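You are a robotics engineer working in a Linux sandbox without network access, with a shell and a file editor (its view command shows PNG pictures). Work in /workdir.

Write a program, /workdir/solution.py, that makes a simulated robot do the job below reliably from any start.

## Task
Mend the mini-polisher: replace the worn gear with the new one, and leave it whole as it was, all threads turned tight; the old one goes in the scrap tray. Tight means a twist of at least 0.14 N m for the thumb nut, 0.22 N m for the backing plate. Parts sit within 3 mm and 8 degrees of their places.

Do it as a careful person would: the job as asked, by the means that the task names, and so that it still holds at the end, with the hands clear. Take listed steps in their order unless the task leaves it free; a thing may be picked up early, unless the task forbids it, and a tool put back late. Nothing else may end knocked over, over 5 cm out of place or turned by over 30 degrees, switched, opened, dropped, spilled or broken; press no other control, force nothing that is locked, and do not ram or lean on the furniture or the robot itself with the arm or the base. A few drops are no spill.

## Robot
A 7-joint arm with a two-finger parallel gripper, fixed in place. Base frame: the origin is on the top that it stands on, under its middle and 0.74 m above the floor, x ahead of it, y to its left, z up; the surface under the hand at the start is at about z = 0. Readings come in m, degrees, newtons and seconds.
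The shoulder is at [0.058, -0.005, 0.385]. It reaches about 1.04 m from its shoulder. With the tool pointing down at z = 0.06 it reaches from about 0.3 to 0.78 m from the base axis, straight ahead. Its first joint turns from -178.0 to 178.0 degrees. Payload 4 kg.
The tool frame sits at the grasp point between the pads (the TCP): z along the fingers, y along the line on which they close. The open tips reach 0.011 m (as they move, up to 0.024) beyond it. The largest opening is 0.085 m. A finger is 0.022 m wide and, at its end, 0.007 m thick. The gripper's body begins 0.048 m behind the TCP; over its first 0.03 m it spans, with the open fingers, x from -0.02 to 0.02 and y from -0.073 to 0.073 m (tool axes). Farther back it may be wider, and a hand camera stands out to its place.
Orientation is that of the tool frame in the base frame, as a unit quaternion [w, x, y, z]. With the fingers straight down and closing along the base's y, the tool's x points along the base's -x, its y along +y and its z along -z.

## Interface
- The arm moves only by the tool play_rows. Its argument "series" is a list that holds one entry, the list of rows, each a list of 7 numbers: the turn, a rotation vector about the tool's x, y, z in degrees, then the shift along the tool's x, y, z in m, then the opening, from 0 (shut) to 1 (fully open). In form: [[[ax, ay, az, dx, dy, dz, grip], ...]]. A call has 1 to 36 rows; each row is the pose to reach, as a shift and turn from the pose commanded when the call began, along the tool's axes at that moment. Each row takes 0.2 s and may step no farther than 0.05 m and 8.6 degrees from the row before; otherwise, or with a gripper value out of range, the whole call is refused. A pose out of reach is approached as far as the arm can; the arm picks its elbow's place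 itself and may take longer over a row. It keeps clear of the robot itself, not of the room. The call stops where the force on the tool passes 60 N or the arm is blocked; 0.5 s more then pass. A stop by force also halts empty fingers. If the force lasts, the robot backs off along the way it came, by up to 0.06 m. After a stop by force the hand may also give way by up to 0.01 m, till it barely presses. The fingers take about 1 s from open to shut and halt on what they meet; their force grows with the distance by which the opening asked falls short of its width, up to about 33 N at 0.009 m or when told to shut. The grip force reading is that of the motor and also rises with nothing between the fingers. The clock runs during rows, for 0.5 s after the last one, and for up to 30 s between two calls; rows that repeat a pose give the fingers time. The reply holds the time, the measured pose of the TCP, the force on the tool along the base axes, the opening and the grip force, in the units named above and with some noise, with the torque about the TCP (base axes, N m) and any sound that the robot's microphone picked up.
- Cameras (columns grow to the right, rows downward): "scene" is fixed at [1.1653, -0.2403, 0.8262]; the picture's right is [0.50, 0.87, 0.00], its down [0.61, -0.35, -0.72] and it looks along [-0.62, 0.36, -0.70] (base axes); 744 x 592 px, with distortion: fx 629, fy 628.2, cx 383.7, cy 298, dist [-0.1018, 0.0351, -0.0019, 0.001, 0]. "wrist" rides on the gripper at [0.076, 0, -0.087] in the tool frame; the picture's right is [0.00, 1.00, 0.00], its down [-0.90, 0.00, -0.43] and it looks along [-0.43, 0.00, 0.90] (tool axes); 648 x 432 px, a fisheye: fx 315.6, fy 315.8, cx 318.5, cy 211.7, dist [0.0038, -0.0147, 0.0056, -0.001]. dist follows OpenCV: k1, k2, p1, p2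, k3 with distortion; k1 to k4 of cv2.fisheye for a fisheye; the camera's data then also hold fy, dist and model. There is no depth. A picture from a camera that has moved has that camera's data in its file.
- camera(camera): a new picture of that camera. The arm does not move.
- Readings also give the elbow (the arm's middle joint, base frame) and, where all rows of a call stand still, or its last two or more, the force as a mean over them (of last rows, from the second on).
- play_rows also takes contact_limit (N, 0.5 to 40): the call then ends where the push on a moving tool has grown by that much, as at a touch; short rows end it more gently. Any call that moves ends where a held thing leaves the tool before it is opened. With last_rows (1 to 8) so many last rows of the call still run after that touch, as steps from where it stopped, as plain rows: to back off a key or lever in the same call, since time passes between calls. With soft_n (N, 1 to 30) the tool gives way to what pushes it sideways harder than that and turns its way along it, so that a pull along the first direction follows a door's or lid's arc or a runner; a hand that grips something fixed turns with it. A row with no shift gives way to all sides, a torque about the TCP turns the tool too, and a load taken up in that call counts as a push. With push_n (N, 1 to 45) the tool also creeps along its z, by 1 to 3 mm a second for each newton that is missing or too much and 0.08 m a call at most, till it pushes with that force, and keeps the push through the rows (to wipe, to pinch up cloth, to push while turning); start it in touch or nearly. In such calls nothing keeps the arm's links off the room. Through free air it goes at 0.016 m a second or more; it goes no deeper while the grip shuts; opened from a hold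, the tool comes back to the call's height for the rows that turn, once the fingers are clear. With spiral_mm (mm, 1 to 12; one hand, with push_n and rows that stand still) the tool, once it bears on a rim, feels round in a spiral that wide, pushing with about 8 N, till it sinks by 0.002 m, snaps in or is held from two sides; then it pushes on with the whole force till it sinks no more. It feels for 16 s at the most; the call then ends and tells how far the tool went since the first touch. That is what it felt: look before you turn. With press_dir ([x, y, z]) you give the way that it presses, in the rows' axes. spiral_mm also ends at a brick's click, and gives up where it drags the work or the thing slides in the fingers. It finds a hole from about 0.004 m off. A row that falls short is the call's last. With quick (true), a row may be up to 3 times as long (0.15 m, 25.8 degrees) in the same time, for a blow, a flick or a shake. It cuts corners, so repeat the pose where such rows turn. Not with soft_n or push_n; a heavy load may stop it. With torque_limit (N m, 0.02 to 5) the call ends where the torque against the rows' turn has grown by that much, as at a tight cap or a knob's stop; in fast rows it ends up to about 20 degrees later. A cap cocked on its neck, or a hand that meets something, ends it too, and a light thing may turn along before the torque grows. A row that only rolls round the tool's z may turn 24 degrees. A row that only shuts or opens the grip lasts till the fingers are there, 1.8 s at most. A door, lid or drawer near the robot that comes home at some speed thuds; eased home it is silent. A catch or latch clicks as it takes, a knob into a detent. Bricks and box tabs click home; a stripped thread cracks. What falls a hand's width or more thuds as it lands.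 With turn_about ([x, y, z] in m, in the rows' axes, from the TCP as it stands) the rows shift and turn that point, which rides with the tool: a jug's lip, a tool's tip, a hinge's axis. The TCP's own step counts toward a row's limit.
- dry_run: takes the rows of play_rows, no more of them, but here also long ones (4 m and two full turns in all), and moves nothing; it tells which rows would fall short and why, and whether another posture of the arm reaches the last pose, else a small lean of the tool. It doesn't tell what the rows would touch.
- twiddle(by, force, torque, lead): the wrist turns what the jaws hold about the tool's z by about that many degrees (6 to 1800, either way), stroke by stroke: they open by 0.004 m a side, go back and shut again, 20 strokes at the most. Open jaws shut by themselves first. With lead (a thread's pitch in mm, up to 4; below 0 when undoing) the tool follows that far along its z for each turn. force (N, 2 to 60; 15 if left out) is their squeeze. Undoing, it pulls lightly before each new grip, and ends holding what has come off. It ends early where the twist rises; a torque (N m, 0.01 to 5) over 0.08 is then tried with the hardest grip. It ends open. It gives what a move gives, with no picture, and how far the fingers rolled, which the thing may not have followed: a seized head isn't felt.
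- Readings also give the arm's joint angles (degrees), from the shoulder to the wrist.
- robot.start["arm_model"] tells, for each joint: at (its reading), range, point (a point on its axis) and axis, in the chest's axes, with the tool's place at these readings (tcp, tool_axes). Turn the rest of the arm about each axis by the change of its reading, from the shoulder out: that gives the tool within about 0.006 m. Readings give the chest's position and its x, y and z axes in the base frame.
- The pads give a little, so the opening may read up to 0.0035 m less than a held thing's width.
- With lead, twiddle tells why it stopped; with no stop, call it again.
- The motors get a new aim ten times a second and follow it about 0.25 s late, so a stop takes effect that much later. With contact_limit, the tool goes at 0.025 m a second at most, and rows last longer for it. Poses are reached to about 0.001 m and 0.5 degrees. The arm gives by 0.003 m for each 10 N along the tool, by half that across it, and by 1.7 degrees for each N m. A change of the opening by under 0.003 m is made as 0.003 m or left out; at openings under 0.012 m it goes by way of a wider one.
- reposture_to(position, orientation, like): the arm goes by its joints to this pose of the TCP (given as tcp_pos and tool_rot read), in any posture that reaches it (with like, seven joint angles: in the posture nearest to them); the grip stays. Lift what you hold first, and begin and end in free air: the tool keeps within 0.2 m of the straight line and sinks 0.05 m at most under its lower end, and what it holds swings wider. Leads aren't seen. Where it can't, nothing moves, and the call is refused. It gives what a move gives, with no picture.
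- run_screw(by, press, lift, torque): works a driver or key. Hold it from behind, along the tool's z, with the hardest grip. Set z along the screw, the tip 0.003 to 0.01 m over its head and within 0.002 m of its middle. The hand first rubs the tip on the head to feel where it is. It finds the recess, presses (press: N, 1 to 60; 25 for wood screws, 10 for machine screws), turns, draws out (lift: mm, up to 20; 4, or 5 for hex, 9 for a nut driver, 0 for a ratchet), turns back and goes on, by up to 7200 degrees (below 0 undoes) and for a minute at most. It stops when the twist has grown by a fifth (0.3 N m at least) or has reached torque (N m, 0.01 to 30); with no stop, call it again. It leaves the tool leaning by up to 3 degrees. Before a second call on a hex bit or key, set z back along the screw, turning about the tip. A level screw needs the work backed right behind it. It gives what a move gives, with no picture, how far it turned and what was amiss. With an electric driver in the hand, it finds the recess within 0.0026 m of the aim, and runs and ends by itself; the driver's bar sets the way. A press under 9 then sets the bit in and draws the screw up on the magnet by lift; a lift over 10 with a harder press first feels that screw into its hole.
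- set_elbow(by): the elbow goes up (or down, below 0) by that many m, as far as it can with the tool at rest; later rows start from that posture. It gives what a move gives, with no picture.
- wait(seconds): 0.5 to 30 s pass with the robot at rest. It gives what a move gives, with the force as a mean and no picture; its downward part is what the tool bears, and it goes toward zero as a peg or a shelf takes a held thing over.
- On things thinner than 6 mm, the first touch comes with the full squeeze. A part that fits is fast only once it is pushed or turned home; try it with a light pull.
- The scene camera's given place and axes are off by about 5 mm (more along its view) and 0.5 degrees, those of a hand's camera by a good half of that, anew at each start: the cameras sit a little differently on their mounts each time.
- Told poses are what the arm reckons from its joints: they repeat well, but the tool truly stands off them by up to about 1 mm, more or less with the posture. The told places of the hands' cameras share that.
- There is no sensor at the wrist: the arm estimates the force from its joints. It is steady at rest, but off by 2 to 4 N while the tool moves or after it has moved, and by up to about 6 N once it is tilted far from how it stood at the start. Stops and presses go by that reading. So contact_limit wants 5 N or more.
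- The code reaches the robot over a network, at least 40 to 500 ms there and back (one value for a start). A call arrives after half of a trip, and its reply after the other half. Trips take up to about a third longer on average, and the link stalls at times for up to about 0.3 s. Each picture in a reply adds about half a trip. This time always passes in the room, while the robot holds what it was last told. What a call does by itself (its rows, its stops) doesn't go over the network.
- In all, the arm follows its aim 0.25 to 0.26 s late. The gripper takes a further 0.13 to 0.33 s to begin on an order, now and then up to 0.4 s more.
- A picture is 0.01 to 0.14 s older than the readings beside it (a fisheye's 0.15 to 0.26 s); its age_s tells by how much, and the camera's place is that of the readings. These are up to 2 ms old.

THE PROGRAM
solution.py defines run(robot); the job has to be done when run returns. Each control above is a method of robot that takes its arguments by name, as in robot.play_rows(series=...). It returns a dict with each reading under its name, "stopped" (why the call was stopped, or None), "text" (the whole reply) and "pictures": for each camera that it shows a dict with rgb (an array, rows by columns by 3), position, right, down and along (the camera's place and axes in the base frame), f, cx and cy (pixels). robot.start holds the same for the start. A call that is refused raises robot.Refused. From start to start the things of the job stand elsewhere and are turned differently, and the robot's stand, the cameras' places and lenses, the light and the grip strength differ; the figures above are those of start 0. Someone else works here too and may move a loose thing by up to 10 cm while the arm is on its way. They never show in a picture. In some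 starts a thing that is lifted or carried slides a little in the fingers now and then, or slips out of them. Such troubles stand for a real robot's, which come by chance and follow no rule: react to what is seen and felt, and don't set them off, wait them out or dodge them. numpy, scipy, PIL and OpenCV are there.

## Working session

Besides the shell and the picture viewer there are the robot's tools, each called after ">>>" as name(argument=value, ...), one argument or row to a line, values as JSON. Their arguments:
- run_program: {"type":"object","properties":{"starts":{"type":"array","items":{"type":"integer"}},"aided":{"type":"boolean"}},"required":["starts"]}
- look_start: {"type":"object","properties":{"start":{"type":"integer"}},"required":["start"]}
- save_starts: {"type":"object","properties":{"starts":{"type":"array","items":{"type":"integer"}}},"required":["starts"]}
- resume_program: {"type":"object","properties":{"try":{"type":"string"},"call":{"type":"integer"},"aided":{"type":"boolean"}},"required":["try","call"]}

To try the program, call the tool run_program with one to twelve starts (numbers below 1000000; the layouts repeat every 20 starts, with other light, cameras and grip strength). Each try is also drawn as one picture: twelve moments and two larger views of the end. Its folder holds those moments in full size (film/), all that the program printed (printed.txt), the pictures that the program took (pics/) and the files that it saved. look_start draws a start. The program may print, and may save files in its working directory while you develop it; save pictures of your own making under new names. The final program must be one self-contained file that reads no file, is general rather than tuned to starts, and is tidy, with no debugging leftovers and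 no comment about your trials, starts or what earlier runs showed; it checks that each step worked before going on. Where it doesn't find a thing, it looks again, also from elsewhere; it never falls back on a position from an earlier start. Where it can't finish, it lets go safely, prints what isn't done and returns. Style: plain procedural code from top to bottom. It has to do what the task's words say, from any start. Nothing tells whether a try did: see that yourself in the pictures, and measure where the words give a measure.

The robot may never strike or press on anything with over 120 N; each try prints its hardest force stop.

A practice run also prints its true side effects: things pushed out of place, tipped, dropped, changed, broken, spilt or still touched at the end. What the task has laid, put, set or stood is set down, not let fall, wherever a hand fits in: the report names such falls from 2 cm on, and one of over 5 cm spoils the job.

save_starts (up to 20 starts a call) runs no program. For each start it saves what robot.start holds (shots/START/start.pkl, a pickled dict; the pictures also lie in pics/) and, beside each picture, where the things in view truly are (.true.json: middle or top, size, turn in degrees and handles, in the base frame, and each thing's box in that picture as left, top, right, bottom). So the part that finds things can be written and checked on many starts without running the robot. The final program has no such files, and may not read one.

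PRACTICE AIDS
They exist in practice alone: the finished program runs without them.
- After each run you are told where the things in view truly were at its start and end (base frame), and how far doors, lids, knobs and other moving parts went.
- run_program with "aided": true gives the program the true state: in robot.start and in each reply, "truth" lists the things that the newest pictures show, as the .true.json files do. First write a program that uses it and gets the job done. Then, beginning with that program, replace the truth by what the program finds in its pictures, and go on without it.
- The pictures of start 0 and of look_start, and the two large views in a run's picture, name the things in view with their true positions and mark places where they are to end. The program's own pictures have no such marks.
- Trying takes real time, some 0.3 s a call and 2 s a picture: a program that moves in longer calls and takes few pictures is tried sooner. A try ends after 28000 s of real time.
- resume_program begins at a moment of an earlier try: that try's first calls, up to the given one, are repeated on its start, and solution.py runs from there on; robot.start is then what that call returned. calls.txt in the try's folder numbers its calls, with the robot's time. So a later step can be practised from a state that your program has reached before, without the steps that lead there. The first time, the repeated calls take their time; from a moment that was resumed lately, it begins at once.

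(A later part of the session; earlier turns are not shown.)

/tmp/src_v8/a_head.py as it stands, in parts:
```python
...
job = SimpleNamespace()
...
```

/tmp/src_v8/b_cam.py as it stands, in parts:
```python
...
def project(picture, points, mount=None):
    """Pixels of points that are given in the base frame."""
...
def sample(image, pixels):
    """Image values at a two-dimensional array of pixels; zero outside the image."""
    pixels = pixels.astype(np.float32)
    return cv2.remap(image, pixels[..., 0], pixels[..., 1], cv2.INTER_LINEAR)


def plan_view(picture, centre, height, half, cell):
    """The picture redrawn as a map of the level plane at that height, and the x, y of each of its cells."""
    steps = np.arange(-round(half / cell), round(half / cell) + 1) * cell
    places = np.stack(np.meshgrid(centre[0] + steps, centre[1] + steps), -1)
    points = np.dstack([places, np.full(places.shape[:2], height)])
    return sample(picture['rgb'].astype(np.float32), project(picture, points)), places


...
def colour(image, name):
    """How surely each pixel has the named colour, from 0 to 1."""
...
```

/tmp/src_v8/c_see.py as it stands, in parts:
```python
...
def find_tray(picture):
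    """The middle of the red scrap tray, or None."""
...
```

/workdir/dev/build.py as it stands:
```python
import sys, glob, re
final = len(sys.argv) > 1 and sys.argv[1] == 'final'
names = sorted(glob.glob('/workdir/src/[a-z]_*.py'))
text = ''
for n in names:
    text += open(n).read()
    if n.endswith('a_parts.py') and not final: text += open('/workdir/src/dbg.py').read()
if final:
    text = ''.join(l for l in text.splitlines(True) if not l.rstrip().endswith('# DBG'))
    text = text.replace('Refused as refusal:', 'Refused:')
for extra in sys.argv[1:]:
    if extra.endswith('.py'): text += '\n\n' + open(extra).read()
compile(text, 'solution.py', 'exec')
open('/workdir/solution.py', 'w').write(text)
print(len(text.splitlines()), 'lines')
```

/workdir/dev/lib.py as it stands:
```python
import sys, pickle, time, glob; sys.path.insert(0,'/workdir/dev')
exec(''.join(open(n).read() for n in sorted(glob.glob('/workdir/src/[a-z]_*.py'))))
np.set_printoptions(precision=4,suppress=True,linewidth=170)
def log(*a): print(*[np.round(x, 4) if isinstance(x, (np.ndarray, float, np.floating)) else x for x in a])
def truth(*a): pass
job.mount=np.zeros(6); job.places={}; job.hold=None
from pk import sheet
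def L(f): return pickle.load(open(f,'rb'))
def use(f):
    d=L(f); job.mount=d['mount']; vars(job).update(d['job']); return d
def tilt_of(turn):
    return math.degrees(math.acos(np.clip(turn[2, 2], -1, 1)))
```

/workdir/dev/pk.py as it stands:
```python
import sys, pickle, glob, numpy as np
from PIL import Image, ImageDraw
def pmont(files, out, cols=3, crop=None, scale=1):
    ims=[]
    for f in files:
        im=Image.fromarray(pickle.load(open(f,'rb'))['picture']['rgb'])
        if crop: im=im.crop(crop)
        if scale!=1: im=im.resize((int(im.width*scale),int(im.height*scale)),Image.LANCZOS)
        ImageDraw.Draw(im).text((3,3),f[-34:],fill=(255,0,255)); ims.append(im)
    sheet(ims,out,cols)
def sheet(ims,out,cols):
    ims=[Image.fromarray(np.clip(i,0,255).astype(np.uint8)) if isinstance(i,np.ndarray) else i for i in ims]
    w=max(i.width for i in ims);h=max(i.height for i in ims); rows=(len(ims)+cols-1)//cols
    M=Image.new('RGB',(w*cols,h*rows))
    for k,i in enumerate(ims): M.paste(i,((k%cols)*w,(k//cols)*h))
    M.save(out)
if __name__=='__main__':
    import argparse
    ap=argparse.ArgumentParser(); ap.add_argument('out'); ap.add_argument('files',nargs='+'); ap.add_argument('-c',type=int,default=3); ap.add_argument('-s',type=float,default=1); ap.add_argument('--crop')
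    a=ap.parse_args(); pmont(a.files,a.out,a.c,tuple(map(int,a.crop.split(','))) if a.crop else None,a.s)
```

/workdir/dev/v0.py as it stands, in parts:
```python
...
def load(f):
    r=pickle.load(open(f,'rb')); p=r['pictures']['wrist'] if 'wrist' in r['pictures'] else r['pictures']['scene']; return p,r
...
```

```bash
cd /workdir && python3 dev/build.py final && python3 dev/tidy.py; cp solution.py /tmp/final_v5.py; rm -rf /tmp/src_v9; cp -r src /tmp/src_v9; diff /tmp/final_v4.py solution.py
```

```text
1586 lines
long []
unused ['run']
spacing []
dbg []
395a396,401
> def is_vacant(places, part):
>     """Tells for each place whether none of the other parts is known to be there."""
>     others = np.reshape([place for name, place in job.places.items() if name != part.name], (-1, 2))
>     return (np.linalg.norm(places[..., None, :] - others, axis=-1) > 0.016).all(-1)
> 
> 
397c403
<     """The edges and the part's colours in a map of the bench around a place."""
---
>     """The edges and the part's colours in a map of the bench around a place, and where its middle may be."""
400c406
<     grain = edge_grain(view)
---
>     grain, places = edge_grain(view), places[margin:-margin, margin:-margin]
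404c410
<                            places=places[margin:-margin, margin:-margin])
---
>                            places=places, vacant=is_vacant(places, part))
438c444
<     score = np.sort(scores, 0)[len(views) // 4:].mean(0)
---
>     score = np.sort(scores, 0)[len(views) // 4:].mean(0) * views[0].vacant
849,850c855,856
<     return (polisher_gap([*place, 0.03]) == 0 or sum(length(place - miss) < 0.01 for miss in job.misses) > 1
<             or any(length(place - other) < 0.016 for name, other in job.places.items() if name != part.name))
---
>     return (polisher_gap([*place, 0.03]) == 0 or not is_vacant(place, part)
>             or sum(length(place - miss) < 0.01 for miss in job.misses) > 1)
898a905
>     views = [(last, 0), (last, 90)] + [(place, 0) for place in around + [last]] + [(place, 90) for place in around]
900,901c907,908
<     for index, place in enumerate([last, last] + around):
<         picture = wide = look_at(place, job.heading + 90 * job.side * (index == 1), 0.3 if index else 0.2)
---
>     for index, (place, turn) in enumerate(views):
>         picture = wide = look_at(place, job.heading + turn * job.side, 0.3 if index else 0.2)
```

>>> run_program(
  starts=[510,511,512,513,514,515,516,517,518,519],
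)

```text
start 510: the program ran to its end; ended at 1211 s after 656 calls; force stops 0; side effects: none; picture: runs/064_start510/film.png
truly, at the start (base frame, m): new gear middle [0.222, 0.203, 0.011], turned -88.0 degrees; gear cover middle [0.44, 0.19, 0.087], turned 0.0 degrees; grease seal middle [0.44, 0.19, 0.103], turned 0.0 degrees; dust collar middle [0.44, 0.19, 0.113], turned 0.0 degrees; foam pad middle [0.44, 0.19, 0.154], turned 0.0 degrees; thumb nut middle [0.44, 0.144, 0.096], turned 0.0 degrees; thumb nut middle [0.44, 0.236, 0.096], turned 0.0 degrees; backing plate middle [0.44, 0.19, 0.13], turned 0.0 degrees; scrap tray top [0.805, 0.26, 0.004], turned 0.0 degrees; leaflet middle [0.372, 0.473, 0.133], turned 17.0 degrees
truly, at the end (base frame, m): gear cover middle [0.44, 0.189, 0.087], turned 0.0 degrees; grease seal middle [0.441, 0.19, 0.103], turned 2.0 degrees; dust collar middle [0.44, 0.19, 0.113], turned 0.0 degrees; foam pad middle [0.44, 0.19, 0.153], turned 0.0 degrees; thumb nut middle [0.44, 0.144, 0.096], turned -130.0 degrees; thumb nut middle [0.44, 0.236, 0.096], turned -145.0 degrees; backing plate middle [0.44, 0.19, 0.13], turned 141.0 degrees; worn gear middle [0.788, 0.257, 0.015], turned 20.0 degrees; scrap tray top [0.805, 0.26, 0.004], turned 0.0 degrees; leaflet middle [0.372, 0.473, 0.133], turned 17.0 degrees
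The new gear is in, the polisher is whole and tight, and the worn gear is in the scrap tray.

start 511: the program ran to its end; ended at 1206 s after 673 calls; force stops 0; side effects: none; picture: runs/064_start511/film.png
truly, at the start (base frame, m): new gear middle [0.24, 0.234, 0.011], turned 156.0 degrees; gear cover middle [0.44, 0.29, 0.087], turned 0.0 degrees; grease seal middle [0.44, 0.29, 0.103], turned 0.0 degrees; dust collar middle [0.44, 0.29, 0.113], turned 0.0 degrees; foam pad middle [0.44, 0.29, 0.154], turned 0.0 degrees; thumb nut middle [0.44, 0.244, 0.096], turned 0.0 degrees; thumb nut middle [0.44, 0.336, 0.096], turned 0.0 degrees; backing plate middle [0.44, 0.29, 0.13], turned 0.0 degrees; scrap tray top [0.805, 0.36, 0.004], turned 0.0 degrees; leaflet middle [0.425, 0.583, 0.133], turned -13.0 degrees
truly, at the end (base frame, m): gear cover middle [0.441, 0.29, 0.087], turned 0.0 degrees; grease seal middle [0.44, 0.289, 0.103], turned 144.0 degrees; dust collar middle [0.441, 0.29, 0.113], turned 0.0 degrees; foam pad middle [0.44, 0.29, 0.153], turned -31.0 degrees; thumb nut middle [0.44, 0.244, 0.096], turned -121.0 degrees; thumb nut middle [0.44, 0.336, 0.096], turned -42.0 degrees; backing plate middle [0.44, 0.29, 0.13], turned -127.0 degrees; worn gear middle [0.789, 0.353, 0.015], turned 26.0 degrees; scrap tray top [0.805, 0.36, 0.004], turned 0.0 degrees; leaflet middle [0.425, 0.583, 0.133], turned -13.0 degrees
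The new gear is in, the polisher is whole and tight, and the worn gear is in the scrap tray.

start 512: the program ran to its end; ended at 1308 s after 654 calls; force stops 0; side effects: none; picture: runs/064_start512/film.png
truly, at the start (base frame, m): new gear middle [0.166, 0.214, 0.011], turned -168.0 degrees; gear cover middle [0.39, 0.29, 0.087], turned 0.0 degrees; dust collar middle [0.39, 0.29, 0.113], turned 0.0 degrees; foam pad middle [0.39, 0.29, 0.154], turned 0.0 degrees; thumb nut middle [0.39, 0.244, 0.096], turned 0.0 degrees; thumb nut middle [0.39, 0.336, 0.096], turned 0.0 degrees; backing plate middle [0.39, 0.29, 0.13], turned 0.0 degrees; scrap tray top [0.755, 0.36, 0.004], turned 0.0 degrees
truly, at the end (base frame, m): gear cover middle [0.39, 0.29, 0.087], turned 0.0 degrees; dust collar middle [0.39, 0.291, 0.113], turned 0.0 degrees; foam pad middle [0.39, 0.29, 0.153], turned -14.0 degrees; thumb nut middle [0.39, 0.244, 0.096], turned 154.0 degrees; thumb nut middle [0.39, 0.336, 0.096], turned -66.0 degrees; backing plate middle [0.39, 0.29, 0.13], turned 157.0 degrees; worn gear middle [0.739, 0.355, 0.015], turned 28.0 degrees; scrap tray top [0.755, 0.36, 0.004], turned 0.0 degrees; leaflet middle [0.395, 0.584, 0.133], turned 10.0 degrees
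The new gear is in, the polisher is whole and tight, and the worn gear is in the scrap tray.

start 513: the program ran to its end; ended at 1177 s after 647 calls; force stops 0; side effects: none; picture: runs/064_start513/film.png
truly, at the start (base frame, m): new gear middle [0.271, 0.323, 0.011], turned -87.0 degrees; gear cover middle [0.39, 0.29, 0.087], turned 0.0 degrees; dust collar middle [0.39, 0.29, 0.113], turned 0.0 degrees; foam pad middle [0.39, 0.29, 0.154], turned 0.0 degrees; thumb nut middle [0.39, 0.244, 0.096], turned 0.0 degrees; thumb nut middle [0.39, 0.336, 0.096], turned 0.0 degrees; backing plate middle [0.39, 0.29, 0.13], turned 0.0 degrees; scrap tray top [0.755, 0.36, 0.004], turned 0.0 degrees
truly, at the end (base frame, m): gear cover middle [0.39, 0.29, 0.087], turned 0.0 degrees; dust collar middle [0.39, 0.29, 0.113], turned 14.0 degrees; foam pad middle [0.389, 0.29, 0.153], turned 0.0 degrees; thumb nut middle [0.39, 0.244, 0.096], turned -112.0 degrees; thumb nut middle [0.39, 0.336, 0.096], turned -102.0 degrees; backing plate middle [0.39, 0.29, 0.13], turned 155.0 degrees; worn gear middle [0.739, 0.354, 0.015], turned 27.0 degrees; scrap tray top [0.755, 0.36, 0.004], turned 0.0 degrees; leaflet middle [0.274, 0.548, 0.133], turned -10.0 degrees
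The new gear is in, the polisher is whole and tight, and the worn gear is in the scrap tray.

start 514: the program ran to its end; ended at 1457 s after 859 calls; force stops 0; side effects: none; picture: runs/064_start514/film.png
truly, at the start (base frame, m): new gear middle [0.309, 0.096, 0.011], turned -69.0 degrees; gear cover middle [0.445, -0.035, 0.087], turned -45.0 degrees; grease seal middle [0.445, -0.035, 0.103], turned -45.0 degrees; dust collar middle [0.445, -0.035, 0.113], turned -45.0 degrees; foam pad middle [0.445, -0.035, 0.154], turned -45.0 degrees; thumb nut middle [0.413, -0.068, 0.096], turned -45.0 degrees; thumb nut middle [0.478, -0.003, 0.096], turned -45.0 degrees; backing plate middle [0.445, -0.035, 0.13], turned -45.0 degrees; scrap tray top [0.753, -0.244, 0.004], turned -45.0 degrees
truly, at the end (base frame, m): gear cover middle [0.445, -0.036, 0.087], turned -45.0 degrees; grease seal middle [0.446, -0.036, 0.103], turned -34.0 degrees; dust collar middle [0.445, -0.035, 0.113], turned 33.0 degrees; foam pad middle [0.445, -0.035, 0.153], turned -45.0 degrees; thumb nut middle [0.413, -0.068, 0.096], turned -46.0 degrees; thumb nut middle [0.478, -0.003, 0.096], turned -114.0 degrees; backing plate middle [0.445, -0.035, 0.13], turned 94.0 degrees; worn gear middle [0.741, -0.236, 0.015], turned -20.0 degrees; scrap tray top [0.753, -0.244, 0.004], turned -45.0 degrees; leaflet middle [0.581, 0.15, 0.133], turned -29.0 degrees
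The new gear is in, the polisher is whole and tight, and the worn gear is in the scrap tray.

start 515: the program ran to its end; ended at 1548 s after 821 calls; force stops 0; side effects: none; picture: runs/064_start515/film.png
truly, at the start (base frame, m): new gear middle [0.228, 0.338, 0.011], turned -126.0 degrees; gear cover middle [0.49, 0.29, 0.087], turned 0.0 degrees; grease seal middle [0.49, 0.29, 0.103], turned 0.0 degrees; dust collar middle [0.49, 0.29, 0.113], turned 0.0 degrees; foam pad middle [0.49, 0.29, 0.154], turned 0.0 degrees; thumb nut middle [0.49, 0.244, 0.096], turned 0.0 degrees; thumb nut middle [0.49, 0.336, 0.096], turned 0.0 degrees; backing plate middle [0.49, 0.29, 0.13], turned 0.0 degrees; scrap tray top [0.855, 0.36, 0.004], turned 0.0 degrees
truly, at the end (base frame, m): gear cover middle [0.49, 0.29, 0.087], turned 0.0 degrees; grease seal middle [0.49, 0.29, 0.103], turned 163.0 degrees; dust collar middle [0.491, 0.29, 0.113], turned -99.0 degrees; foam pad middle [0.489, 0.29, 0.153], turned 0.0 degrees; thumb nut middle [0.49, 0.244, 0.096], turned -122.0 degrees; thumb nut middle [0.49, 0.336, 0.096], turned -177.0 degrees; backing plate middle [0.49, 0.29, 0.13], turned 128.0 degrees; worn gear middle [0.835, 0.35, 0.015], turned 25.0 degrees; scrap tray top [0.855, 0.36, 0.004], turned 0.0 degrees; leaflet middle [0.514, 0.524, 0.133], turned -17.0 degrees
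The new gear is in, the polisher is whole and tight, and the worn gear is in the scrap tray.

start 516: the program ran to its end; ended at 71 s after 60 calls; force stops 0; side effects: none; picture: runs/064_start516/film.png
truly, at the start (base frame, m): new gear middle [0.197, 0.201, 0.011], turned -85.0 degrees; gear cover middle [0.44, 0.09, 0.087], turned 0.0 degrees; grease seal middle [0.44, 0.09, 0.103], turned 0.0 degrees; dust collar middle [0.44, 0.09, 0.113], turned 0.0 degrees; foam pad middle [0.44, 0.09, 0.154], turned 0.0 degrees; thumb nut middle [0.44, 0.044, 0.096], turned 0.0 degrees; thumb nut middle [0.44, 0.136, 0.096], turned 0.0 degrees; backing plate middle [0.44, 0.09, 0.13], turned 0.0 degrees; scrap tray top [0.805, 0.16, 0.004], turned 0.0 degrees; leaflet middle [0.46, 0.339, 0.133], turned 7.0 degrees
truly, at the end (base frame, m): new gear middle [0.197, 0.201, 0.011], turned -85.0 degrees; gear cover middle [0.44, 0.09, 0.087], turned 0.0 degrees; grease seal middle [0.44, 0.09, 0.103], turned 0.0 degrees; dust collar middle [0.44, 0.09, 0.113], turned 0.0 degrees; foam pad middle [0.44, 0.09, 0.154], turned 0.0 degrees; thumb nut middle [0.44, 0.044, 0.096], turned 0.0 degrees; thumb nut middle [0.44, 0.136, 0.096], turned 0.0 degrees; backing plate middle [0.44, 0.09, 0.13], turned 0.0 degrees; scrap tray top [0.805, 0.16, 0.004], turned 0.0 degrees; leaflet middle [0.46, 0.339, 0.133], turned 7.0 degrees
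Stopped: the scrap tray is nowhere to be seen. Not done: find the polisher, the new gear and the scrap tray; take off the foam pad; take off the backing plate; take off the dust collar; take off the grease seal; take off the right thumb nut; take off the left thumb nut; take off the gear cover; take off the ball bearing; take off the worn gear; fit the new gear; fit the ball bearing; fit the gear cover; fit the left thumb nut; fit the right thumb nut; fit the grease seal; fit the dust collar; fit the backing plate; fit the foam pad

start 517: the program ran to its end; ended at 1344 s after 671 calls; force stops 0; side effects: none; picture: runs/064_start517/film.png
truly, at the start (base frame, m): new gear middle [0.267, -0.28, 0.011], turned -60.0 degrees; gear cover middle [0.41, -0.212, 0.087], turned -45.0 degrees; grease seal middle [0.41, -0.212, 0.103], turned -45.0 degrees; dust collar middle [0.41, -0.212, 0.113], turned -45.0 degrees; foam pad middle [0.41, -0.212, 0.154], turned -45.0 degrees; thumb nut middle [0.378, -0.245, 0.096], turned -45.0 degrees; thumb nut middle [0.443, -0.18, 0.096], turned -45.0 degrees; backing plate middle [0.41, -0.212, 0.13], turned -45.0 degrees; scrap tray top [0.718, -0.421, 0.004], turned -45.0 degrees
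truly, at the end (base frame, m): gear cover middle [0.411, -0.212, 0.087], turned -45.0 degrees; grease seal middle [0.41, -0.212, 0.103], turned 45.0 degrees; dust collar middle [0.41, -0.212, 0.113], turned -45.0 degrees; foam pad middle [0.41, -0.212, 0.153], turned -56.0 degrees; thumb nut middle [0.378, -0.245, 0.096], turned 92.0 degrees; thumb nut middle [0.443, -0.18, 0.096], turned -153.0 degrees; backing plate middle [0.41, -0.212, 0.13], turned 81.0 degrees; worn gear middle [0.705, -0.41, 0.015], turned -33.0 degrees; scrap tray top [0.718, -0.421, 0.004], turned -45.0 degrees; leaflet middle [0.636, 0.023, 0.133], turned -47.0 degrees
The new gear is in, the polisher is whole and tight, and the worn gear is in the scrap tray.

start 518: the program ran to its end; ended at 112 s after 64 calls; force stops 0; side effects: none; picture: runs/064_start518/film.png
truly, at the start (base frame, m): new gear middle [0.385, 0.25, 0.011], turned 41.0 degrees; gear cover middle [0.49, 0.24, 0.087], turned 0.0 degrees; grease seal middle [0.49, 0.24, 0.103], turned 0.0 degrees; dust collar middle [0.49, 0.24, 0.113], turned 0.0 degrees; foam pad middle [0.49, 0.24, 0.154], turned 0.0 degrees; thumb nut middle [0.49, 0.194, 0.096], turned 0.0 degrees; thumb nut middle [0.49, 0.286, 0.096], turned 0.0 degrees; backing plate middle [0.49, 0.24, 0.13], turned 0.0 degrees; scrap tray top [0.855, 0.31, 0.004], turned 0.0 degrees; leaflet middle [0.376, 0.533, 0.133], turned 3.0 degrees
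truly, at the end (base frame, m): new gear middle [0.385, 0.25, 0.011], turned 41.0 degrees; gear cover middle [0.49, 0.24, 0.087], turned 0.0 degrees; grease seal middle [0.49, 0.24, 0.103], turned 0.0 degrees; dust collar middle [0.49, 0.24, 0.113], turned 0.0 degrees; foam pad middle [0.49, 0.24, 0.154], turned 0.0 degrees; thumb nut middle [0.49, 0.194, 0.096], turned 0.0 degrees; thumb nut middle [0.49, 0.286, 0.096], turned 0.0 degrees; backing plate middle [0.49, 0.24, 0.13], turned 0.0 degrees; scrap tray top [0.855, 0.31, 0.004], turned 0.0 degrees; leaflet middle [0.376, 0.533, 0.133], turned 3.0 degrees
Stopped: the polisher is nowhere to be seen. Not done: find the polisher, the new gear and the scrap tray; take off the foam pad; take off the backing plate; take off the dust collar; take off the grease seal; take off the right thumb nut; take off the left thumb nut; take off the gear cover; take off the ball bearing; take off the worn gear; fit the new gear; fit the ball bearing; fit the gear cover; fit the left thumb nut; fit the right thumb nut; fit the grease seal; fit the dust collar; fit the backing plate; fit the foam pad

start 519: the program ran to its end; ended at 1497 s after 726 calls; force stops 0; side effects: none; picture: runs/064_start519/film.png
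truly, at the start (base frame, m): new gear middle [0.284, 0.324, 0.011], turned -64.0 degrees; gear cover middle [0.39, 0.24, 0.087], turned 0.0 degrees; grease seal middle [0.39, 0.24, 0.103], turned 0.0 degrees; dust collar middle [0.39, 0.24, 0.113], turned 0.0 degrees; foam pad middle [0.39, 0.24, 0.154], turned 0.0 degrees; thumb nut middle [0.39, 0.194, 0.096], turned 0.0 degrees; thumb nut middle [0.39, 0.286, 0.096], turned 0.0 degrees; backing plate middle [0.39, 0.24, 0.13], turned 0.0 degrees; scrap tray top [0.755, 0.31, 0.004], turned 0.0 degrees; leaflet middle [0.281, 0.553, 0.133], turned 9.0 degrees
truly, at the end (base frame, m): gear cover middle [0.39, 0.24, 0.087], turned 0.0 degrees; grease seal middle [0.391, 0.24, 0.103], turned 16.0 degrees; dust collar middle [0.39, 0.239, 0.113], turned 0.0 degrees; foam pad middle [0.389, 0.24, 0.153], turned 0.0 degrees; thumb nut middle [0.39, 0.194, 0.096], turned -60.0 degrees; thumb nut middle [0.39, 0.286, 0.096], turned -109.0 degrees; backing plate middle [0.39, 0.24, 0.13], turned 139.0 degrees; worn gear middle [0.74, 0.307, 0.015], turned 24.0 degrees; scrap tray top [0.755, 0.31, 0.004], turned 0.0 degrees; leaflet middle [0.281, 0.553, 0.133], turned 9.0 degrees
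The new gear is in, the polisher is whole and tight, and the worn gear is in the scrap tray.
```

```bash
cd /workdir && ls runs/064_start516/pics | grep png | tr '\n' ' '; echo; ls runs/064_start518/pics | grep png | tr '\n' ' '; cat > dev/s1.py <<'E'
import cv2, numpy as np, sys
ims=[]
for n in sys.argv[1:]:
    im=cv2.imread(n); im=cv2.resize(im,(500,int(500*im.shape[0]/im.shape[1])),interpolation=cv2.INTER_AREA); cv2.putText(im,n[-24:],(5,20),0,0.5,(0,255,255),1)
    ims.append(np.pad(im,((0,400-im.shape[0]),(0,0),(0,0))))
while len(ims)%3: ims.append(ims[0]*0)
cv2.imwrite('/tmp/s1.png',np.vstack([np.hstack(ims[i:i+3]) for i in range(0,len(ims),3)]))
E
a=runs/064_start516/pics; b=runs/064_start518/pics
python3 dev/s1.py $(ls $a/*scene.png | sed -n 2p) $(ls $a/*wrist.png | tail -5 | head -2) $b/000_scene.png $(ls $b/*wrist.png | head -2); ls shots | wc -l
```

```text
000_scene.png 000_wrist.png 005_wrist.png 008_wrist.png 013_wrist.png 018_wrist.png 023_wrist.png 029_wrist.png 032_wrist.png 039_wrist.png 041_scene.png 047_wrist.png 049_scene.png 052_wrist.png 054_scene.png 057_wrist.png 059_scene.png 062_wrist.png 064_scene.png 067_wrist.png 
000_scene.png 000_wrist.png 005_wrist.png 011_wrist.png 013_scene.png 016_wrist.png 022_wrist.png 025_scene.png 028_wrist.png 035_wrist.png 038_scene.png 044_wrist.png 048_wrist.png 054_wrist.png 057_scene.png 063_wrist.png 070_wrist.png 072_scene.png 078_wrist.png 20
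```

View /tmp/s1.png

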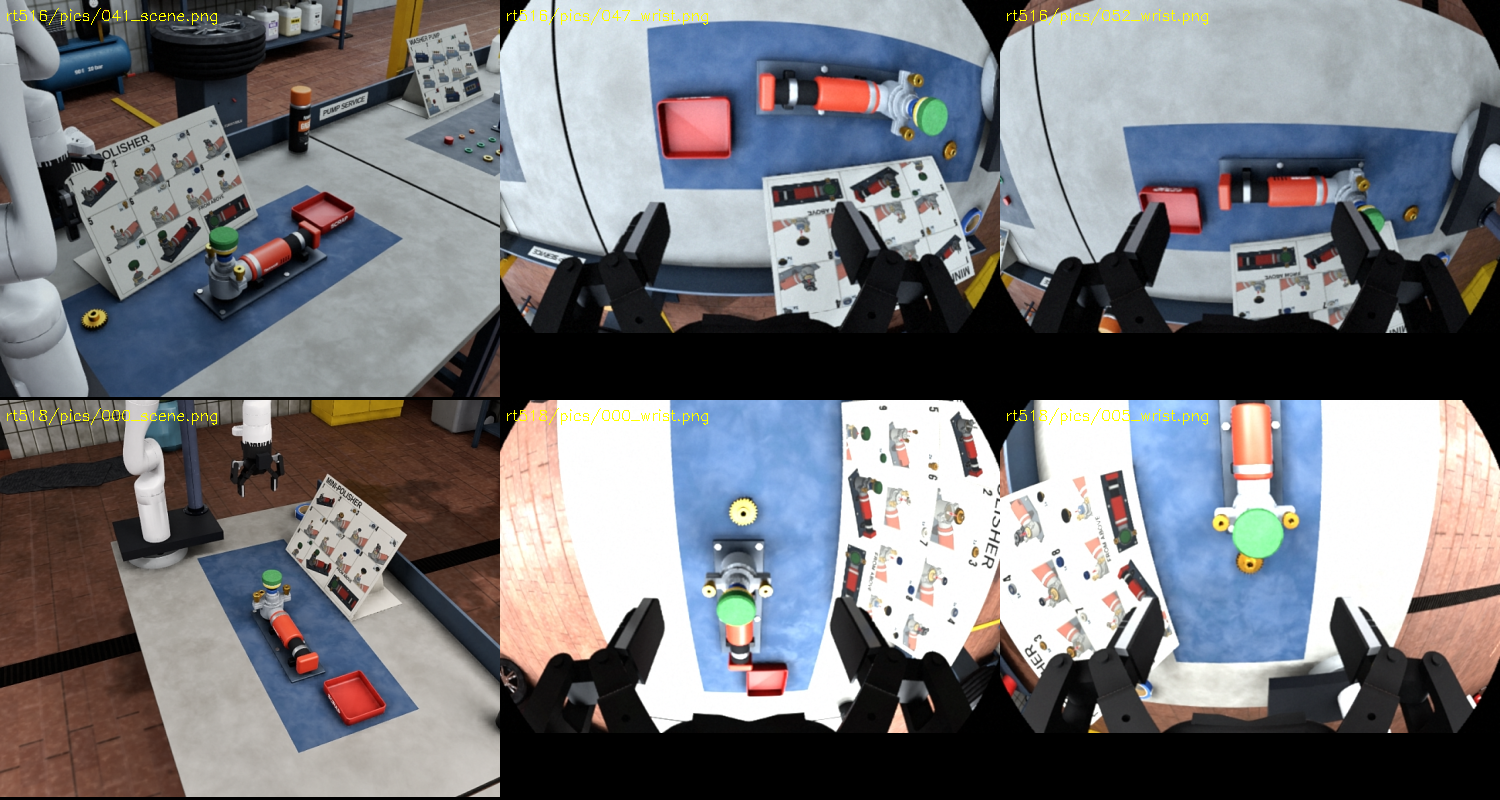

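>>> save_starts(
  starts=[600,601,602,603,604,605,606,607,608,609,610,611,612,613,614,615,616,617,618,619],
)

```text
shots/600: start.pkl, pics/000_scene.true.json, pics/000_wrist.true.json
shots/601: start.pkl, pics/000_scene.true.json, pics/000_wrist.true.json
shots/602: start.pkl, pics/000_scene.true.json, pics/000_wrist.true.json
shots/603: start.pkl, pics/000_scene.true.json, pics/000_wrist.true.json
shots/604: start.pkl, pics/000_scene.true.json, pics/000_wrist.true.json
shots/605: start.pkl, pics/000_scene.true.json, pics/000_wrist.true.json
shots/606: start.pkl, pics/000_scene.true.json, pics/000_wrist.true.json
shots/607: start.pkl, pics/000_scene.true.json, pics/000_wrist.true.json
shots/608: start.pkl, pics/000_scene.true.json, pics/000_wrist.true.json
shots/609: start.pkl, pics/000_scene.true.json, pics/000_wrist.true.json
shots/610: start.pkl, pics/000_scene.true.json, pics/000_wrist.true.json
shots/611: start.pkl, pics/000_scene.true.json, pics/000_wrist.true.json
shots/612: start.pkl, pics/000_scene.true.json, pics/000_wrist.true.json
shots/613: start.pkl, pics/000_scene.true.json, pics/000_wrist.true.json
shots/614: start.pkl, pics/000_scene.true.json, pics/000_wrist.true.json
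shots/615: start.pkl, pics/000_scene.true.json, pics/000_wrist.true.json
shots/616: start.pkl, pics/000_scene.true.json, pics/000_wrist.true.json
shots/617: start.pkl, pics/000_scene.true.json, pics/000_wrist.true.json
shots/618: start.pkl, pics/000_scene.true.json, pics/000_wrist.true.json
shots/619: start.pkl, pics/000_scene.true.json, pics/000_wrist.true.json
```

```bash
cd /workdir; cat > dev/expo.py <<'E'
exec(open('/workdir/dev/lib.py').read())
import json, os, re
def P(f):
    p=json.load(open(f[:-4]+'.json')); p['rgb']=cv2.imread(f)[...,::-1].copy(); return p
def all_starts():
    seen={}
    for d in sorted(glob.glob('/workdir/runs/*_start*'))+sorted(glob.glob('/workdir/shots/*')):
        n=int(re.findall(r'(\d+)$',d)[0])
        if os.path.exists(d+'/pics/000_wrist.png') and os.path.exists(d+'/pics/000_scene.png'): seen.setdefault(n,d)
    return seen
def mat_colour(p):
    rgb=p['rgb'].astype(np.float32); m=(colour(rgb,'blue')>0.3)&(rgb[...,2]>45)
    m=cv2.erode(m.astype(np.uint8),np.ones((7,7)))>0
    return np.median(rgb[m],0) if m.sum()>2000 else np.zeros(3)
if __name__=='__main__':
    rows=[]
    for n,d in all_starts().items():
        w,s=P(d+'/pics/000_wrist.png'),P(d+'/pics/000_scene.png')
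        rows.append((n,mat_colour(w),(w['rgb'].min(2)>250).mean(),mat_colour(s),(s['rgb'].min(2)>250).mean()))
    print(len(rows))
    rows=[r for r in rows if r[1].sum()]
    rows.sort(key=lambda r:r[1].sum())
    for r in rows[:8]+rows[len(rows)//2:len(rows)//2+1]+rows[-14:]: print(r[0],r[1],round(r[2],2))
    rows=[r for r in rows if r[3].sum()]
    rows.sort(key=lambda r:r[3].sum()); print('scene')
    for r in rows[:5]+rows[len(rows)//2:len(rows)//2+1]+rows[-6:]: print(r[0],r[3],round(r[4],2))
E
python3 dev/expo.py; df -h /workdir | tail -1
```

```text
80
606 [48. 67. 94.] 0.0
605 [54. 74. 98.] 0.0
405 [ 50.  74. 107.] 0.0
4 [ 54.  76. 104.] 0.0
408 [ 58.  78. 104.] 0.0
505 [ 60.  79. 101.] 0.0
6 [ 56.  78. 106.] 0.0
401 [ 57.  78. 108.] 0.0
400 [ 74.  98. 130.] 0.0
617 [ 79. 108. 149.] 0.0
0 [ 79. 109. 151.] 0.04
410 [ 87. 116. 154.] 0.01
415 [ 93. 117. 152.] 0.0
516 [ 82. 116. 165.] 0.0
614 [ 87. 118. 158.] 0.02
16 [ 87. 117. 161.] 0.0
419 [ 88. 119. 159.] 0.0
1 [ 90. 119. 159.] 0.0
12 [ 92. 121. 159.] 0.07
418 [ 92. 121. 160.] 0.0
510 [103. 134. 175.] 0.17
603 [103. 137. 176.] 0.11
518 [125. 167. 225.] 0.35
scene
406 [44. 63. 89.] 0.0
403 [48. 70. 97.] 0.0
18 [51. 71. 96.] 0.0
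513 [ 49.  71. 103.] 0.0
407 [56. 74. 95.] 0.0
507 [ 66.  90. 120.] 0.0
601 [ 77. 107. 147.] 0.0
603 [ 83. 109. 140.] 0.0
607 [ 80. 107. 148.] 0.03
2 [ 82. 110. 143.] 0.0
1 [ 78. 109. 151.] 0.0
417 [ 91. 124. 171.] 0.19
/dev/vda        252G   11G   71G  13% /
```

>>> save_starts(
  starts=[620,621,622,623,624,625,626,627,628,629,630,631,632,633,634,635,636,637,638,639],
)

```text
shots/620: start.pkl, pics/000_scene.true.json, pics/000_wrist.true.json
shots/621: start.pkl, pics/000_scene.true.json, pics/000_wrist.true.json
shots/622: start.pkl, pics/000_scene.true.json, pics/000_wrist.true.json
shots/623: start.pkl, pics/000_scene.true.json, pics/000_wrist.true.json
shots/624: start.pkl, pics/000_scene.true.json, pics/000_wrist.true.json
shots/625: start.pkl, pics/000_scene.true.json, pics/000_wrist.true.json
shots/626: start.pkl, pics/000_scene.true.json, pics/000_wrist.true.json
shots/627: start.pkl, pics/000_scene.true.json, pics/000_wrist.true.json
shots/628: start.pkl, pics/000_scene.true.json, pics/000_wrist.true.json
shots/629: start.pkl, pics/000_scene.true.json, pics/000_wrist.true.json
shots/630: start.pkl, pics/000_scene.true.json, pics/000_wrist.true.json
shots/631: start.pkl, pics/000_scene.true.json, pics/000_wrist.true.json
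shots/632: start.pkl, pics/000_scene.true.json, pics/000_wrist.true.json
shots/633: start.pkl, pics/000_scene.true.json, pics/000_wrist.true.json
shots/634: start.pkl, pics/000_scene.true.json, pics/000_wrist.true.json
shots/635: start.pkl, pics/000_scene.true.json, pics/000_wrist.true.json
shots/636: start.pkl, pics/000_scene.true.json, pics/000_wrist.true.json
shots/637: start.pkl, pics/000_scene.true.json, pics/000_wrist.true.json
shots/638: start.pkl, pics/000_scene.true.json, pics/000_wrist.true.json
shots/639: start.pkl, pics/000_scene.true.json, pics/000_wrist.true.json
```

>>> save_starts(
  starts=[640,641,642,643,644,645,646,647,648,649,650,651,652,653,654,655,656,657,658,659],
)

```text
shots/640: start.pkl, pics/000_scene.true.json, pics/000_wrist.true.json
shots/641: start.pkl, pics/000_scene.true.json, pics/000_wrist.true.json
shots/642: start.pkl, pics/000_scene.true.json, pics/000_wrist.true.json
shots/643: start.pkl, pics/000_scene.true.json, pics/000_wrist.true.json
shots/644: start.pkl, pics/000_scene.true.json, pics/000_wrist.true.json
shots/645: start.pkl, pics/000_scene.true.json, pics/000_wrist.true.json
shots/646: start.pkl, pics/000_scene.true.json, pics/000_wrist.true.json
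shots/647: start.pkl, pics/000_scene.true.json, pics/000_wrist.true.json
shots/648: start.pkl, pics/000_scene.true.json, pics/000_wrist.true.json
shots/649: start.pkl, pics/000_scene.true.json, pics/000_wrist.true.json
shots/650: start.pkl, pics/000_scene.true.json, pics/000_wrist.true.json
shots/651: start.pkl, pics/000_scene.true.json, pics/000_wrist.true.json
shots/652: start.pkl, pics/000_scene.true.json, pics/000_wrist.true.json
shots/653: start.pkl, pics/000_scene.true.json, pics/000_wrist.true.json
shots/654: start.pkl, pics/000_scene.true.json, pics/000_wrist.true.json
shots/655: start.pkl, pics/000_scene.true.json, pics/000_wrist.true.json
shots/656: start.pkl, pics/000_scene.true.json, pics/000_wrist.true.json
shots/657: start.pkl, pics/000_scene.true.json, pics/000_wrist.true.json
shots/658: start.pkl, pics/000_scene.true.json, pics/000_wrist.true.json
shots/659: start.pkl, pics/000_scene.true.json, pics/000_wrist.true.json
```

>>> save_starts(
  starts=[660,661,662,663,664,665,666,667,668,669,670,671,672,673,674,675,676,677,678,679],
)

```text
shots/660: start.pkl, pics/000_scene.true.json, pics/000_wrist.true.json
shots/661: start.pkl, pics/000_scene.true.json, pics/000_wrist.true.json
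shots/662: start.pkl, pics/000_scene.true.json, pics/000_wrist.true.json
shots/663: start.pkl, pics/000_scene.true.json, pics/000_wrist.true.json
shots/664: start.pkl, pics/000_scene.true.json, pics/000_wrist.true.json
shots/665: start.pkl, pics/000_scene.true.json, pics/000_wrist.true.json
shots/666: start.pkl, pics/000_scene.true.json, pics/000_wrist.true.json
shots/667: start.pkl, pics/000_scene.true.json, pics/000_wrist.true.json
shots/668: start.pkl, pics/000_scene.true.json, pics/000_wrist.true.json
shots/669: start.pkl, pics/000_scene.true.json, pics/000_wrist.true.json
shots/670: start.pkl, pics/000_scene.true.json, pics/000_wrist.true.json
shots/671: start.pkl, pics/000_scene.true.json, pics/000_wrist.true.json
shots/672: start.pkl, pics/000_scene.true.json, pics/000_wrist.true.json
shots/673: start.pkl, pics/000_scene.true.json, pics/000_wrist.true.json
shots/674: start.pkl, pics/000_scene.true.json, pics/000_wrist.true.json
shots/675: start.pkl, pics/000_scene.true.json, pics/000_wrist.true.json
shots/676: start.pkl, pics/000_scene.true.json, pics/000_wrist.true.json
shots/677: start.pkl, pics/000_scene.true.json, pics/000_wrist.true.json
shots/678: start.pkl, pics/000_scene.true.json, pics/000_wrist.true.json
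shots/679: start.pkl, pics/000_scene.true.json, pics/000_wrist.true.json
```

>>> save_starts(
  starts=[680,681,682,683,684,685,686,687,688,689,690,691,692,693,694,695,696,697,698,699],
)

```text
shots/680: start.pkl, pics/000_scene.true.json, pics/000_wrist.true.json
shots/681: start.pkl, pics/000_scene.true.json, pics/000_wrist.true.json
shots/682: start.pkl, pics/000_scene.true.json, pics/000_wrist.true.json
shots/683: start.pkl, pics/000_scene.true.json, pics/000_wrist.true.json
shots/684: start.pkl, pics/000_scene.true.json, pics/000_wrist.true.json
shots/685: start.pkl, pics/000_scene.true.json, pics/000_wrist.true.json
shots/686: start.pkl, pics/000_scene.true.json, pics/000_wrist.true.json
shots/687: start.pkl, pics/000_scene.true.json, pics/000_wrist.true.json
shots/688: start.pkl, pics/000_scene.true.json, pics/000_wrist.true.json
shots/689: start.pkl, pics/000_scene.true.json, pics/000_wrist.true.json
shots/690: start.pkl, pics/000_scene.true.json, pics/000_wrist.true.json
shots/691: start.pkl, pics/000_scene.true.json, pics/000_wrist.true.json
shots/692: start.pkl, pics/000_scene.true.json, pics/000_wrist.true.json
shots/693: start.pkl, pics/000_scene.true.json, pics/000_wrist.true.json
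shots/694: start.pkl, pics/000_scene.true.json, pics/000_wrist.true.json
shots/695: start.pkl, pics/000_scene.true.json, pics/000_wrist.true.json
shots/696: start.pkl, pics/000_scene.true.json, pics/000_wrist.true.json
shots/697: start.pkl, pics/000_scene.true.json, pics/000_wrist.true.json
shots/698: start.pkl, pics/000_scene.true.json, pics/000_wrist.true.json
shots/699: start.pkl, pics/000_scene.true.json, pics/000_wrist.true.json
```

>>> save_starts(
  starts=[700,701,702,703,704,705,706,707,708,709,710,711,712,713,714,715,716,717,718,719],
)

```text
shots/700: start.pkl, pics/000_scene.true.json, pics/000_wrist.true.json
shots/701: start.pkl, pics/000_scene.true.json, pics/000_wrist.true.json
shots/702: start.pkl, pics/000_scene.true.json, pics/000_wrist.true.json
shots/703: start.pkl, pics/000_scene.true.json, pics/000_wrist.true.json
shots/704: start.pkl, pics/000_scene.true.json, pics/000_wrist.true.json
shots/705: start.pkl, pics/000_scene.true.json, pics/000_wrist.true.json
shots/706: start.pkl, pics/000_scene.true.json, pics/000_wrist.true.json
shots/707: start.pkl, pics/000_scene.true.json, pics/000_wrist.true.json
shots/708: start.pkl, pics/000_scene.true.json, pics/000_wrist.true.json
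shots/709: start.pkl, pics/000_scene.true.json, pics/000_wrist.true.json
shots/710: start.pkl, pics/000_scene.true.json, pics/000_wrist.true.json
shots/711: start.pkl, pics/000_scene.true.json, pics/000_wrist.true.json
shots/712: start.pkl, pics/000_scene.true.json, pics/000_wrist.true.json
shots/713: start.pkl, pics/000_scene.true.json, pics/000_wrist.true.json
shots/714: start.pkl, pics/000_scene.true.json, pics/000_wrist.true.json
shots/715: start.pkl, pics/000_scene.true.json, pics/000_wrist.true.json
shots/716: start.pkl, pics/000_scene.true.json, pics/000_wrist.true.json
shots/717: start.pkl, pics/000_scene.true.json, pics/000_wrist.true.json
shots/718: start.pkl, pics/000_scene.true.json, pics/000_wrist.true.json
shots/719: start.pkl, pics/000_scene.true.json, pics/000_wrist.true.json
```

>>> save_starts(
  starts=[720,721,722,723,724,725,726,727,728,729,730,731,732,733,734,735,736,737,738,739],
)

```text
shots/720: start.pkl, pics/000_scene.true.json, pics/000_wrist.true.json
shots/721: start.pkl, pics/000_scene.true.json, pics/000_wrist.true.json
shots/722: start.pkl, pics/000_scene.true.json, pics/000_wrist.true.json
shots/723: start.pkl, pics/000_scene.true.json, pics/000_wrist.true.json
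shots/724: start.pkl, pics/000_scene.true.json, pics/000_wrist.true.json
shots/725: start.pkl, pics/000_scene.true.json, pics/000_wrist.true.json
shots/726: start.pkl, pics/000_scene.true.json, pics/000_wrist.true.json
shots/727: start.pkl, pics/000_scene.true.json, pics/000_wrist.true.json
shots/728: start.pkl, pics/000_scene.true.json, pics/000_wrist.true.json
shots/729: start.pkl, pics/000_scene.true.json, pics/000_wrist.true.json
shots/730: start.pkl, pics/000_scene.true.json, pics/000_wrist.true.json
shots/731: start.pkl, pics/000_scene.true.json, pics/000_wrist.true.json
shots/732: start.pkl, pics/000_scene.true.json, pics/000_wrist.true.json
shots/733: start.pkl, pics/000_scene.true.json, pics/000_wrist.true.json
shots/734: start.pkl, pics/000_scene.true.json, pics/000_wrist.true.json
shots/735: start.pkl, pics/000_scene.true.json, pics/000_wrist.true.json
shots/736: start.pkl, pics/000_scene.true.json, pics/000_wrist.true.json
shots/737: start.pkl, pics/000_scene.true.json, pics/000_wrist.true.json
shots/738: start.pkl, pics/000_scene.true.json, pics/000_wrist.true.json
shots/739: start.pkl, pics/000_scene.true.json, pics/000_wrist.true.json
```

>>> save_starts(
  starts=[740,741,742,743,744,745,746,747,748,749,750,751,752,753,754,755,756,757,758,759],
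)

```text
shots/740: start.pkl, pics/000_scene.true.json, pics/000_wrist.true.json
shots/741: start.pkl, pics/000_scene.true.json, pics/000_wrist.true.json
shots/742: start.pkl, pics/000_scene.true.json, pics/000_wrist.true.json
shots/743: start.pkl, pics/000_scene.true.json, pics/000_wrist.true.json
shots/744: start.pkl, pics/000_scene.true.json, pics/000_wrist.true.json
shots/745: start.pkl, pics/000_scene.true.json, pics/000_wrist.true.json
shots/746: start.pkl, pics/000_scene.true.json, pics/000_wrist.true.json
shots/747: start.pkl, pics/000_scene.true.json, pics/000_wrist.true.json
shots/748: start.pkl, pics/000_scene.true.json, pics/000_wrist.true.json
shots/749: start.pkl, pics/000_scene.true.json, pics/000_wrist.true.json
shots/750: start.pkl, pics/000_scene.true.json, pics/000_wrist.true.json
shots/751: start.pkl, pics/000_scene.true.json, pics/000_wrist.true.json
shots/752: start.pkl, pics/000_scene.true.json, pics/000_wrist.true.json
shots/753: start.pkl, pics/000_scene.true.json, pics/000_wrist.true.json
shots/754: start.pkl, pics/000_scene.true.json, pics/000_wrist.true.json
shots/755: start.pkl, pics/000_scene.true.json, pics/000_wrist.true.json
shots/756: start.pkl, pics/000_scene.true.json, pics/000_wrist.true.json
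shots/757: start.pkl, pics/000_scene.true.json, pics/000_wrist.true.json
shots/758: start.pkl, pics/000_scene.true.json, pics/000_wrist.true.json
shots/759: start.pkl, pics/000_scene.true.json, pics/000_wrist.true.json
```

>>> save_starts(
  starts=[760,761,762,763,764,765,766,767,768,769,770,771,772,773,774,775,776,777,778,779],
)

```text
shots/760: start.pkl, pics/000_scene.true.json, pics/000_wrist.true.json
shots/761: start.pkl, pics/000_scene.true.json, pics/000_wrist.true.json
shots/762: start.pkl, pics/000_scene.true.json, pics/000_wrist.true.json
shots/763: start.pkl, pics/000_scene.true.json, pics/000_wrist.true.json
shots/764: start.pkl, pics/000_scene.true.json, pics/000_wrist.true.json
shots/765: start.pkl, pics/000_scene.true.json, pics/000_wrist.true.json
shots/766: start.pkl, pics/000_scene.true.json, pics/000_wrist.true.json
shots/767: start.pkl, pics/000_scene.true.json, pics/000_wrist.true.json
shots/768: start.pkl, pics/000_scene.true.json, pics/000_wrist.true.json
shots/769: start.pkl, pics/000_scene.true.json, pics/000_wrist.true.json
shots/770: start.pkl, pics/000_scene.true.json, pics/000_wrist.true.json
shots/771: start.pkl, pics/000_scene.true.json, pics/000_wrist.true.json
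shots/772: start.pkl, pics/000_scene.true.json, pics/000_wrist.true.json
shots/773: start.pkl, pics/000_scene.true.json, pics/000_wrist.true.json
shots/774: start.pkl, pics/000_scene.true.json, pics/000_wrist.true.json
shots/775: start.pkl, pics/000_scene.true.json, pics/000_wrist.true.json
shots/776: start.pkl, pics/000_scene.true.json, pics/000_wrist.true.json
shots/777: start.pkl, pics/000_scene.true.json, pics/000_wrist.true.json
shots/778: start.pkl, pics/000_scene.true.json, pics/000_wrist.true.json
shots/779: start.pkl, pics/000_scene.true.json, pics/000_wrist.true.json
```

```bash
cd /workdir; python3 dev/expo.py
```

```text
240
606 [48. 67. 94.] 0.0
662 [50. 70. 95.] 0.0
746 [52. 71. 94.] 0.0
693 [52. 74. 99.] 0.0
605 [54. 74. 98.] 0.0
646 [58. 74. 97.] 0.0
405 [ 50.  74. 107.] 0.0
705 [ 54.  77. 100.] 0.0
673 [ 77.  96. 128.] 0.0
418 [ 92. 121. 160.] 0.0
661 [ 91. 123. 166.] 0.09
700 [ 96. 123. 161.] 0.0
699 [ 90. 123. 170.] 0.02
757 [ 90. 122. 171.] 0.02
759 [ 96. 123. 164.] 0.0
730 [ 93. 124. 167.] 0.08
634 [ 91. 124. 172.] 0.03
644 [ 93. 126. 172.] 0.07
756 [ 94. 125. 179.] 0.05
701 [ 93. 132. 185.] 0.02
510 [103. 134. 175.] 0.17
603 [103. 137. 176.] 0.11
518 [125. 167. 225.] 0.35
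scene
753 [48. 63. 80.] 0.0
406 [44. 63. 89.] 0.0
736 [54. 68. 91.] 0.0
403 [48. 70. 97.] 0.0
18 [51. 71. 96.] 0.0
7 [ 66.  89. 123.] 0.0
702 [ 89. 118. 154.] 0.01
690 [ 88. 118. 158.] 0.02
631 [ 93. 121. 159.] 0.07
621 [ 93. 125. 167.] 0.03
417 [ 91. 124. 171.] 0.19
713 [ 95. 127. 170.] 0.04
```

```bash
cd /workdir && cat > dev/s3.py <<'E'
__name__='x'
exec(open('/workdir/dev/expo.py').read())
for run in ('064_start518','064_start516','064_start510'):
    print(run,[ (f[-13:-10], int(mat_colour(P(f))[1])) for f in sorted(glob.glob(f'/workdir/runs/{run}/pics/*wrist.png'))][:30])
ims=[]
for run,sp,tray in (('064_start516',[.44,.09],[.805,.16]),('064_start518',[.49,.24],[.855,.31])):
    job.spindle=np.array(sp); job.heading=0
    fs=sorted(glob.glob(f'/workdir/runs/{run}/pics/*.png'))
    for f in fs:
        if f[-13:-4] not in ('041_scene','047_wrist','052_wrist','062_wrist','000_scene','011_wrist','005_wrist'): continue
        p=P(f)
        view,_=plan_view(p,tray,0.03,0.12,0.001)
        print(f[-26:], 'tray', view[120,120], view[100,140], view[140,100], 'body', sample(p['rgb'],project(p,np.array([[[sp[0]+.12,sp[1]+y,.06] for y in (-.02,0,.02)]])))[0].tolist(), find_tray(p))
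        ims+= [np.vstack([view, np.repeat(colour(view,'red')[...,None]*255,3,2)])]
sheet(ims,'/tmp/s1.png',5)
E
python3 dev/s3.py
```

```text
064_start518 [('000', 167), ('005', 154), ('011', 175), ('016', 150), ('022', 170), ('028', 169), ('035', 157), ('044', 157), ('048', 166), ('054', 181), ('063', 167), ('070', 163), ('078', 167)]
064_start516 [('000', 116), ('005', 97), ('008', 94), ('013', 102), ('018', 95), ('023', 94), ('029', 89), ('032', 92), ('039', 95), ('047', 105), ('052', 93), ('057', 90), ('062', 99), ('067', 98)]
064_start510 [('000', 134), ('005', 113), ('008', 112), ('013', 122), ('018', 108), ('023', 108), ('029', 114), ('033', 118), ('037', 115), ('045', 127), ('050', 117), ('055', 118), ('061', 115), ('065', 128), ('087', 118), ('125', 129), ('143', 122), ('170', 121), ('225', 123), ('278', 134), ('293', 132), ('322', 141), ('331', 126), ('339', 130), ('343', 114), ('348', 125), ('353', 130), ('359', 118), ('371', 123), ('376', 110)]
tart516/pics/000_scene.png tray [165.8828  94.875   97.9922] [52.4219  1.1602  0.7734] [157.3184  86.1289  89.5371] body [[174, 60, 44], [195, 114, 105], [190, 89, 73]] None
tart516/pics/005_wrist.png tray [0. 0. 0.] [0. 0. 0.] [0. 0. 0.] body [[239, 101, 80], [252, 158, 143], [233, 81, 58]] None
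tart516/pics/041_scene.png tray [166.75    94.9297  98.8672] [51.1836  0.5234  0.5234] [161.1895  90.4023  92.2461] body [[175, 62, 48], [196, 114, 103], [193, 91, 74]] None
tart516/pics/047_wrist.png tray [247.9238 129.9648 133.2598] [234.8887 120.791  124.1387] [238.75   125.7891 128.168 ] body [[238, 82, 62], [255, 110, 86], [239, 82, 57]] None
tart516/pics/052_wrist.png tray [220.9316 134.1797 139.3047] [14.6016 13.5156 14.875 ] [203.8438 115.5938 119.9805] body [[203, 76, 61], [223, 99, 82], [219, 84, 64]] None
tart516/pics/062_wrist.png tray [240.9219 128.875  132.5625] [220.1094 114.1953 117.6797] [241.7451 130.625  132.8535] body [[245, 94, 73], [250, 113, 90], [223, 71, 50]] None
tart518/pics/000_scene.png tray [228.082   74.6133  64.9141] [220.6631  67.9443  58.9443] [205.4375  57.5     50.5459] body [[220, 158, 151], [230, 89, 65], [238, 91, 60]] [0.874  0.3195]
tart518/pics/005_wrist.png tray [0. 0. 0.] [0. 0. 0.] [0. 0. 0.] body [[255, 171, 135], [255, 226, 187], [255, 124, 83]] None
tart518/pics/011_wrist.png tray [0. 0. 0.] [0. 0. 0.] [0. 0. 0.] body [[254, 176, 142], [254, 241, 201], [251, 167, 117]] None
```

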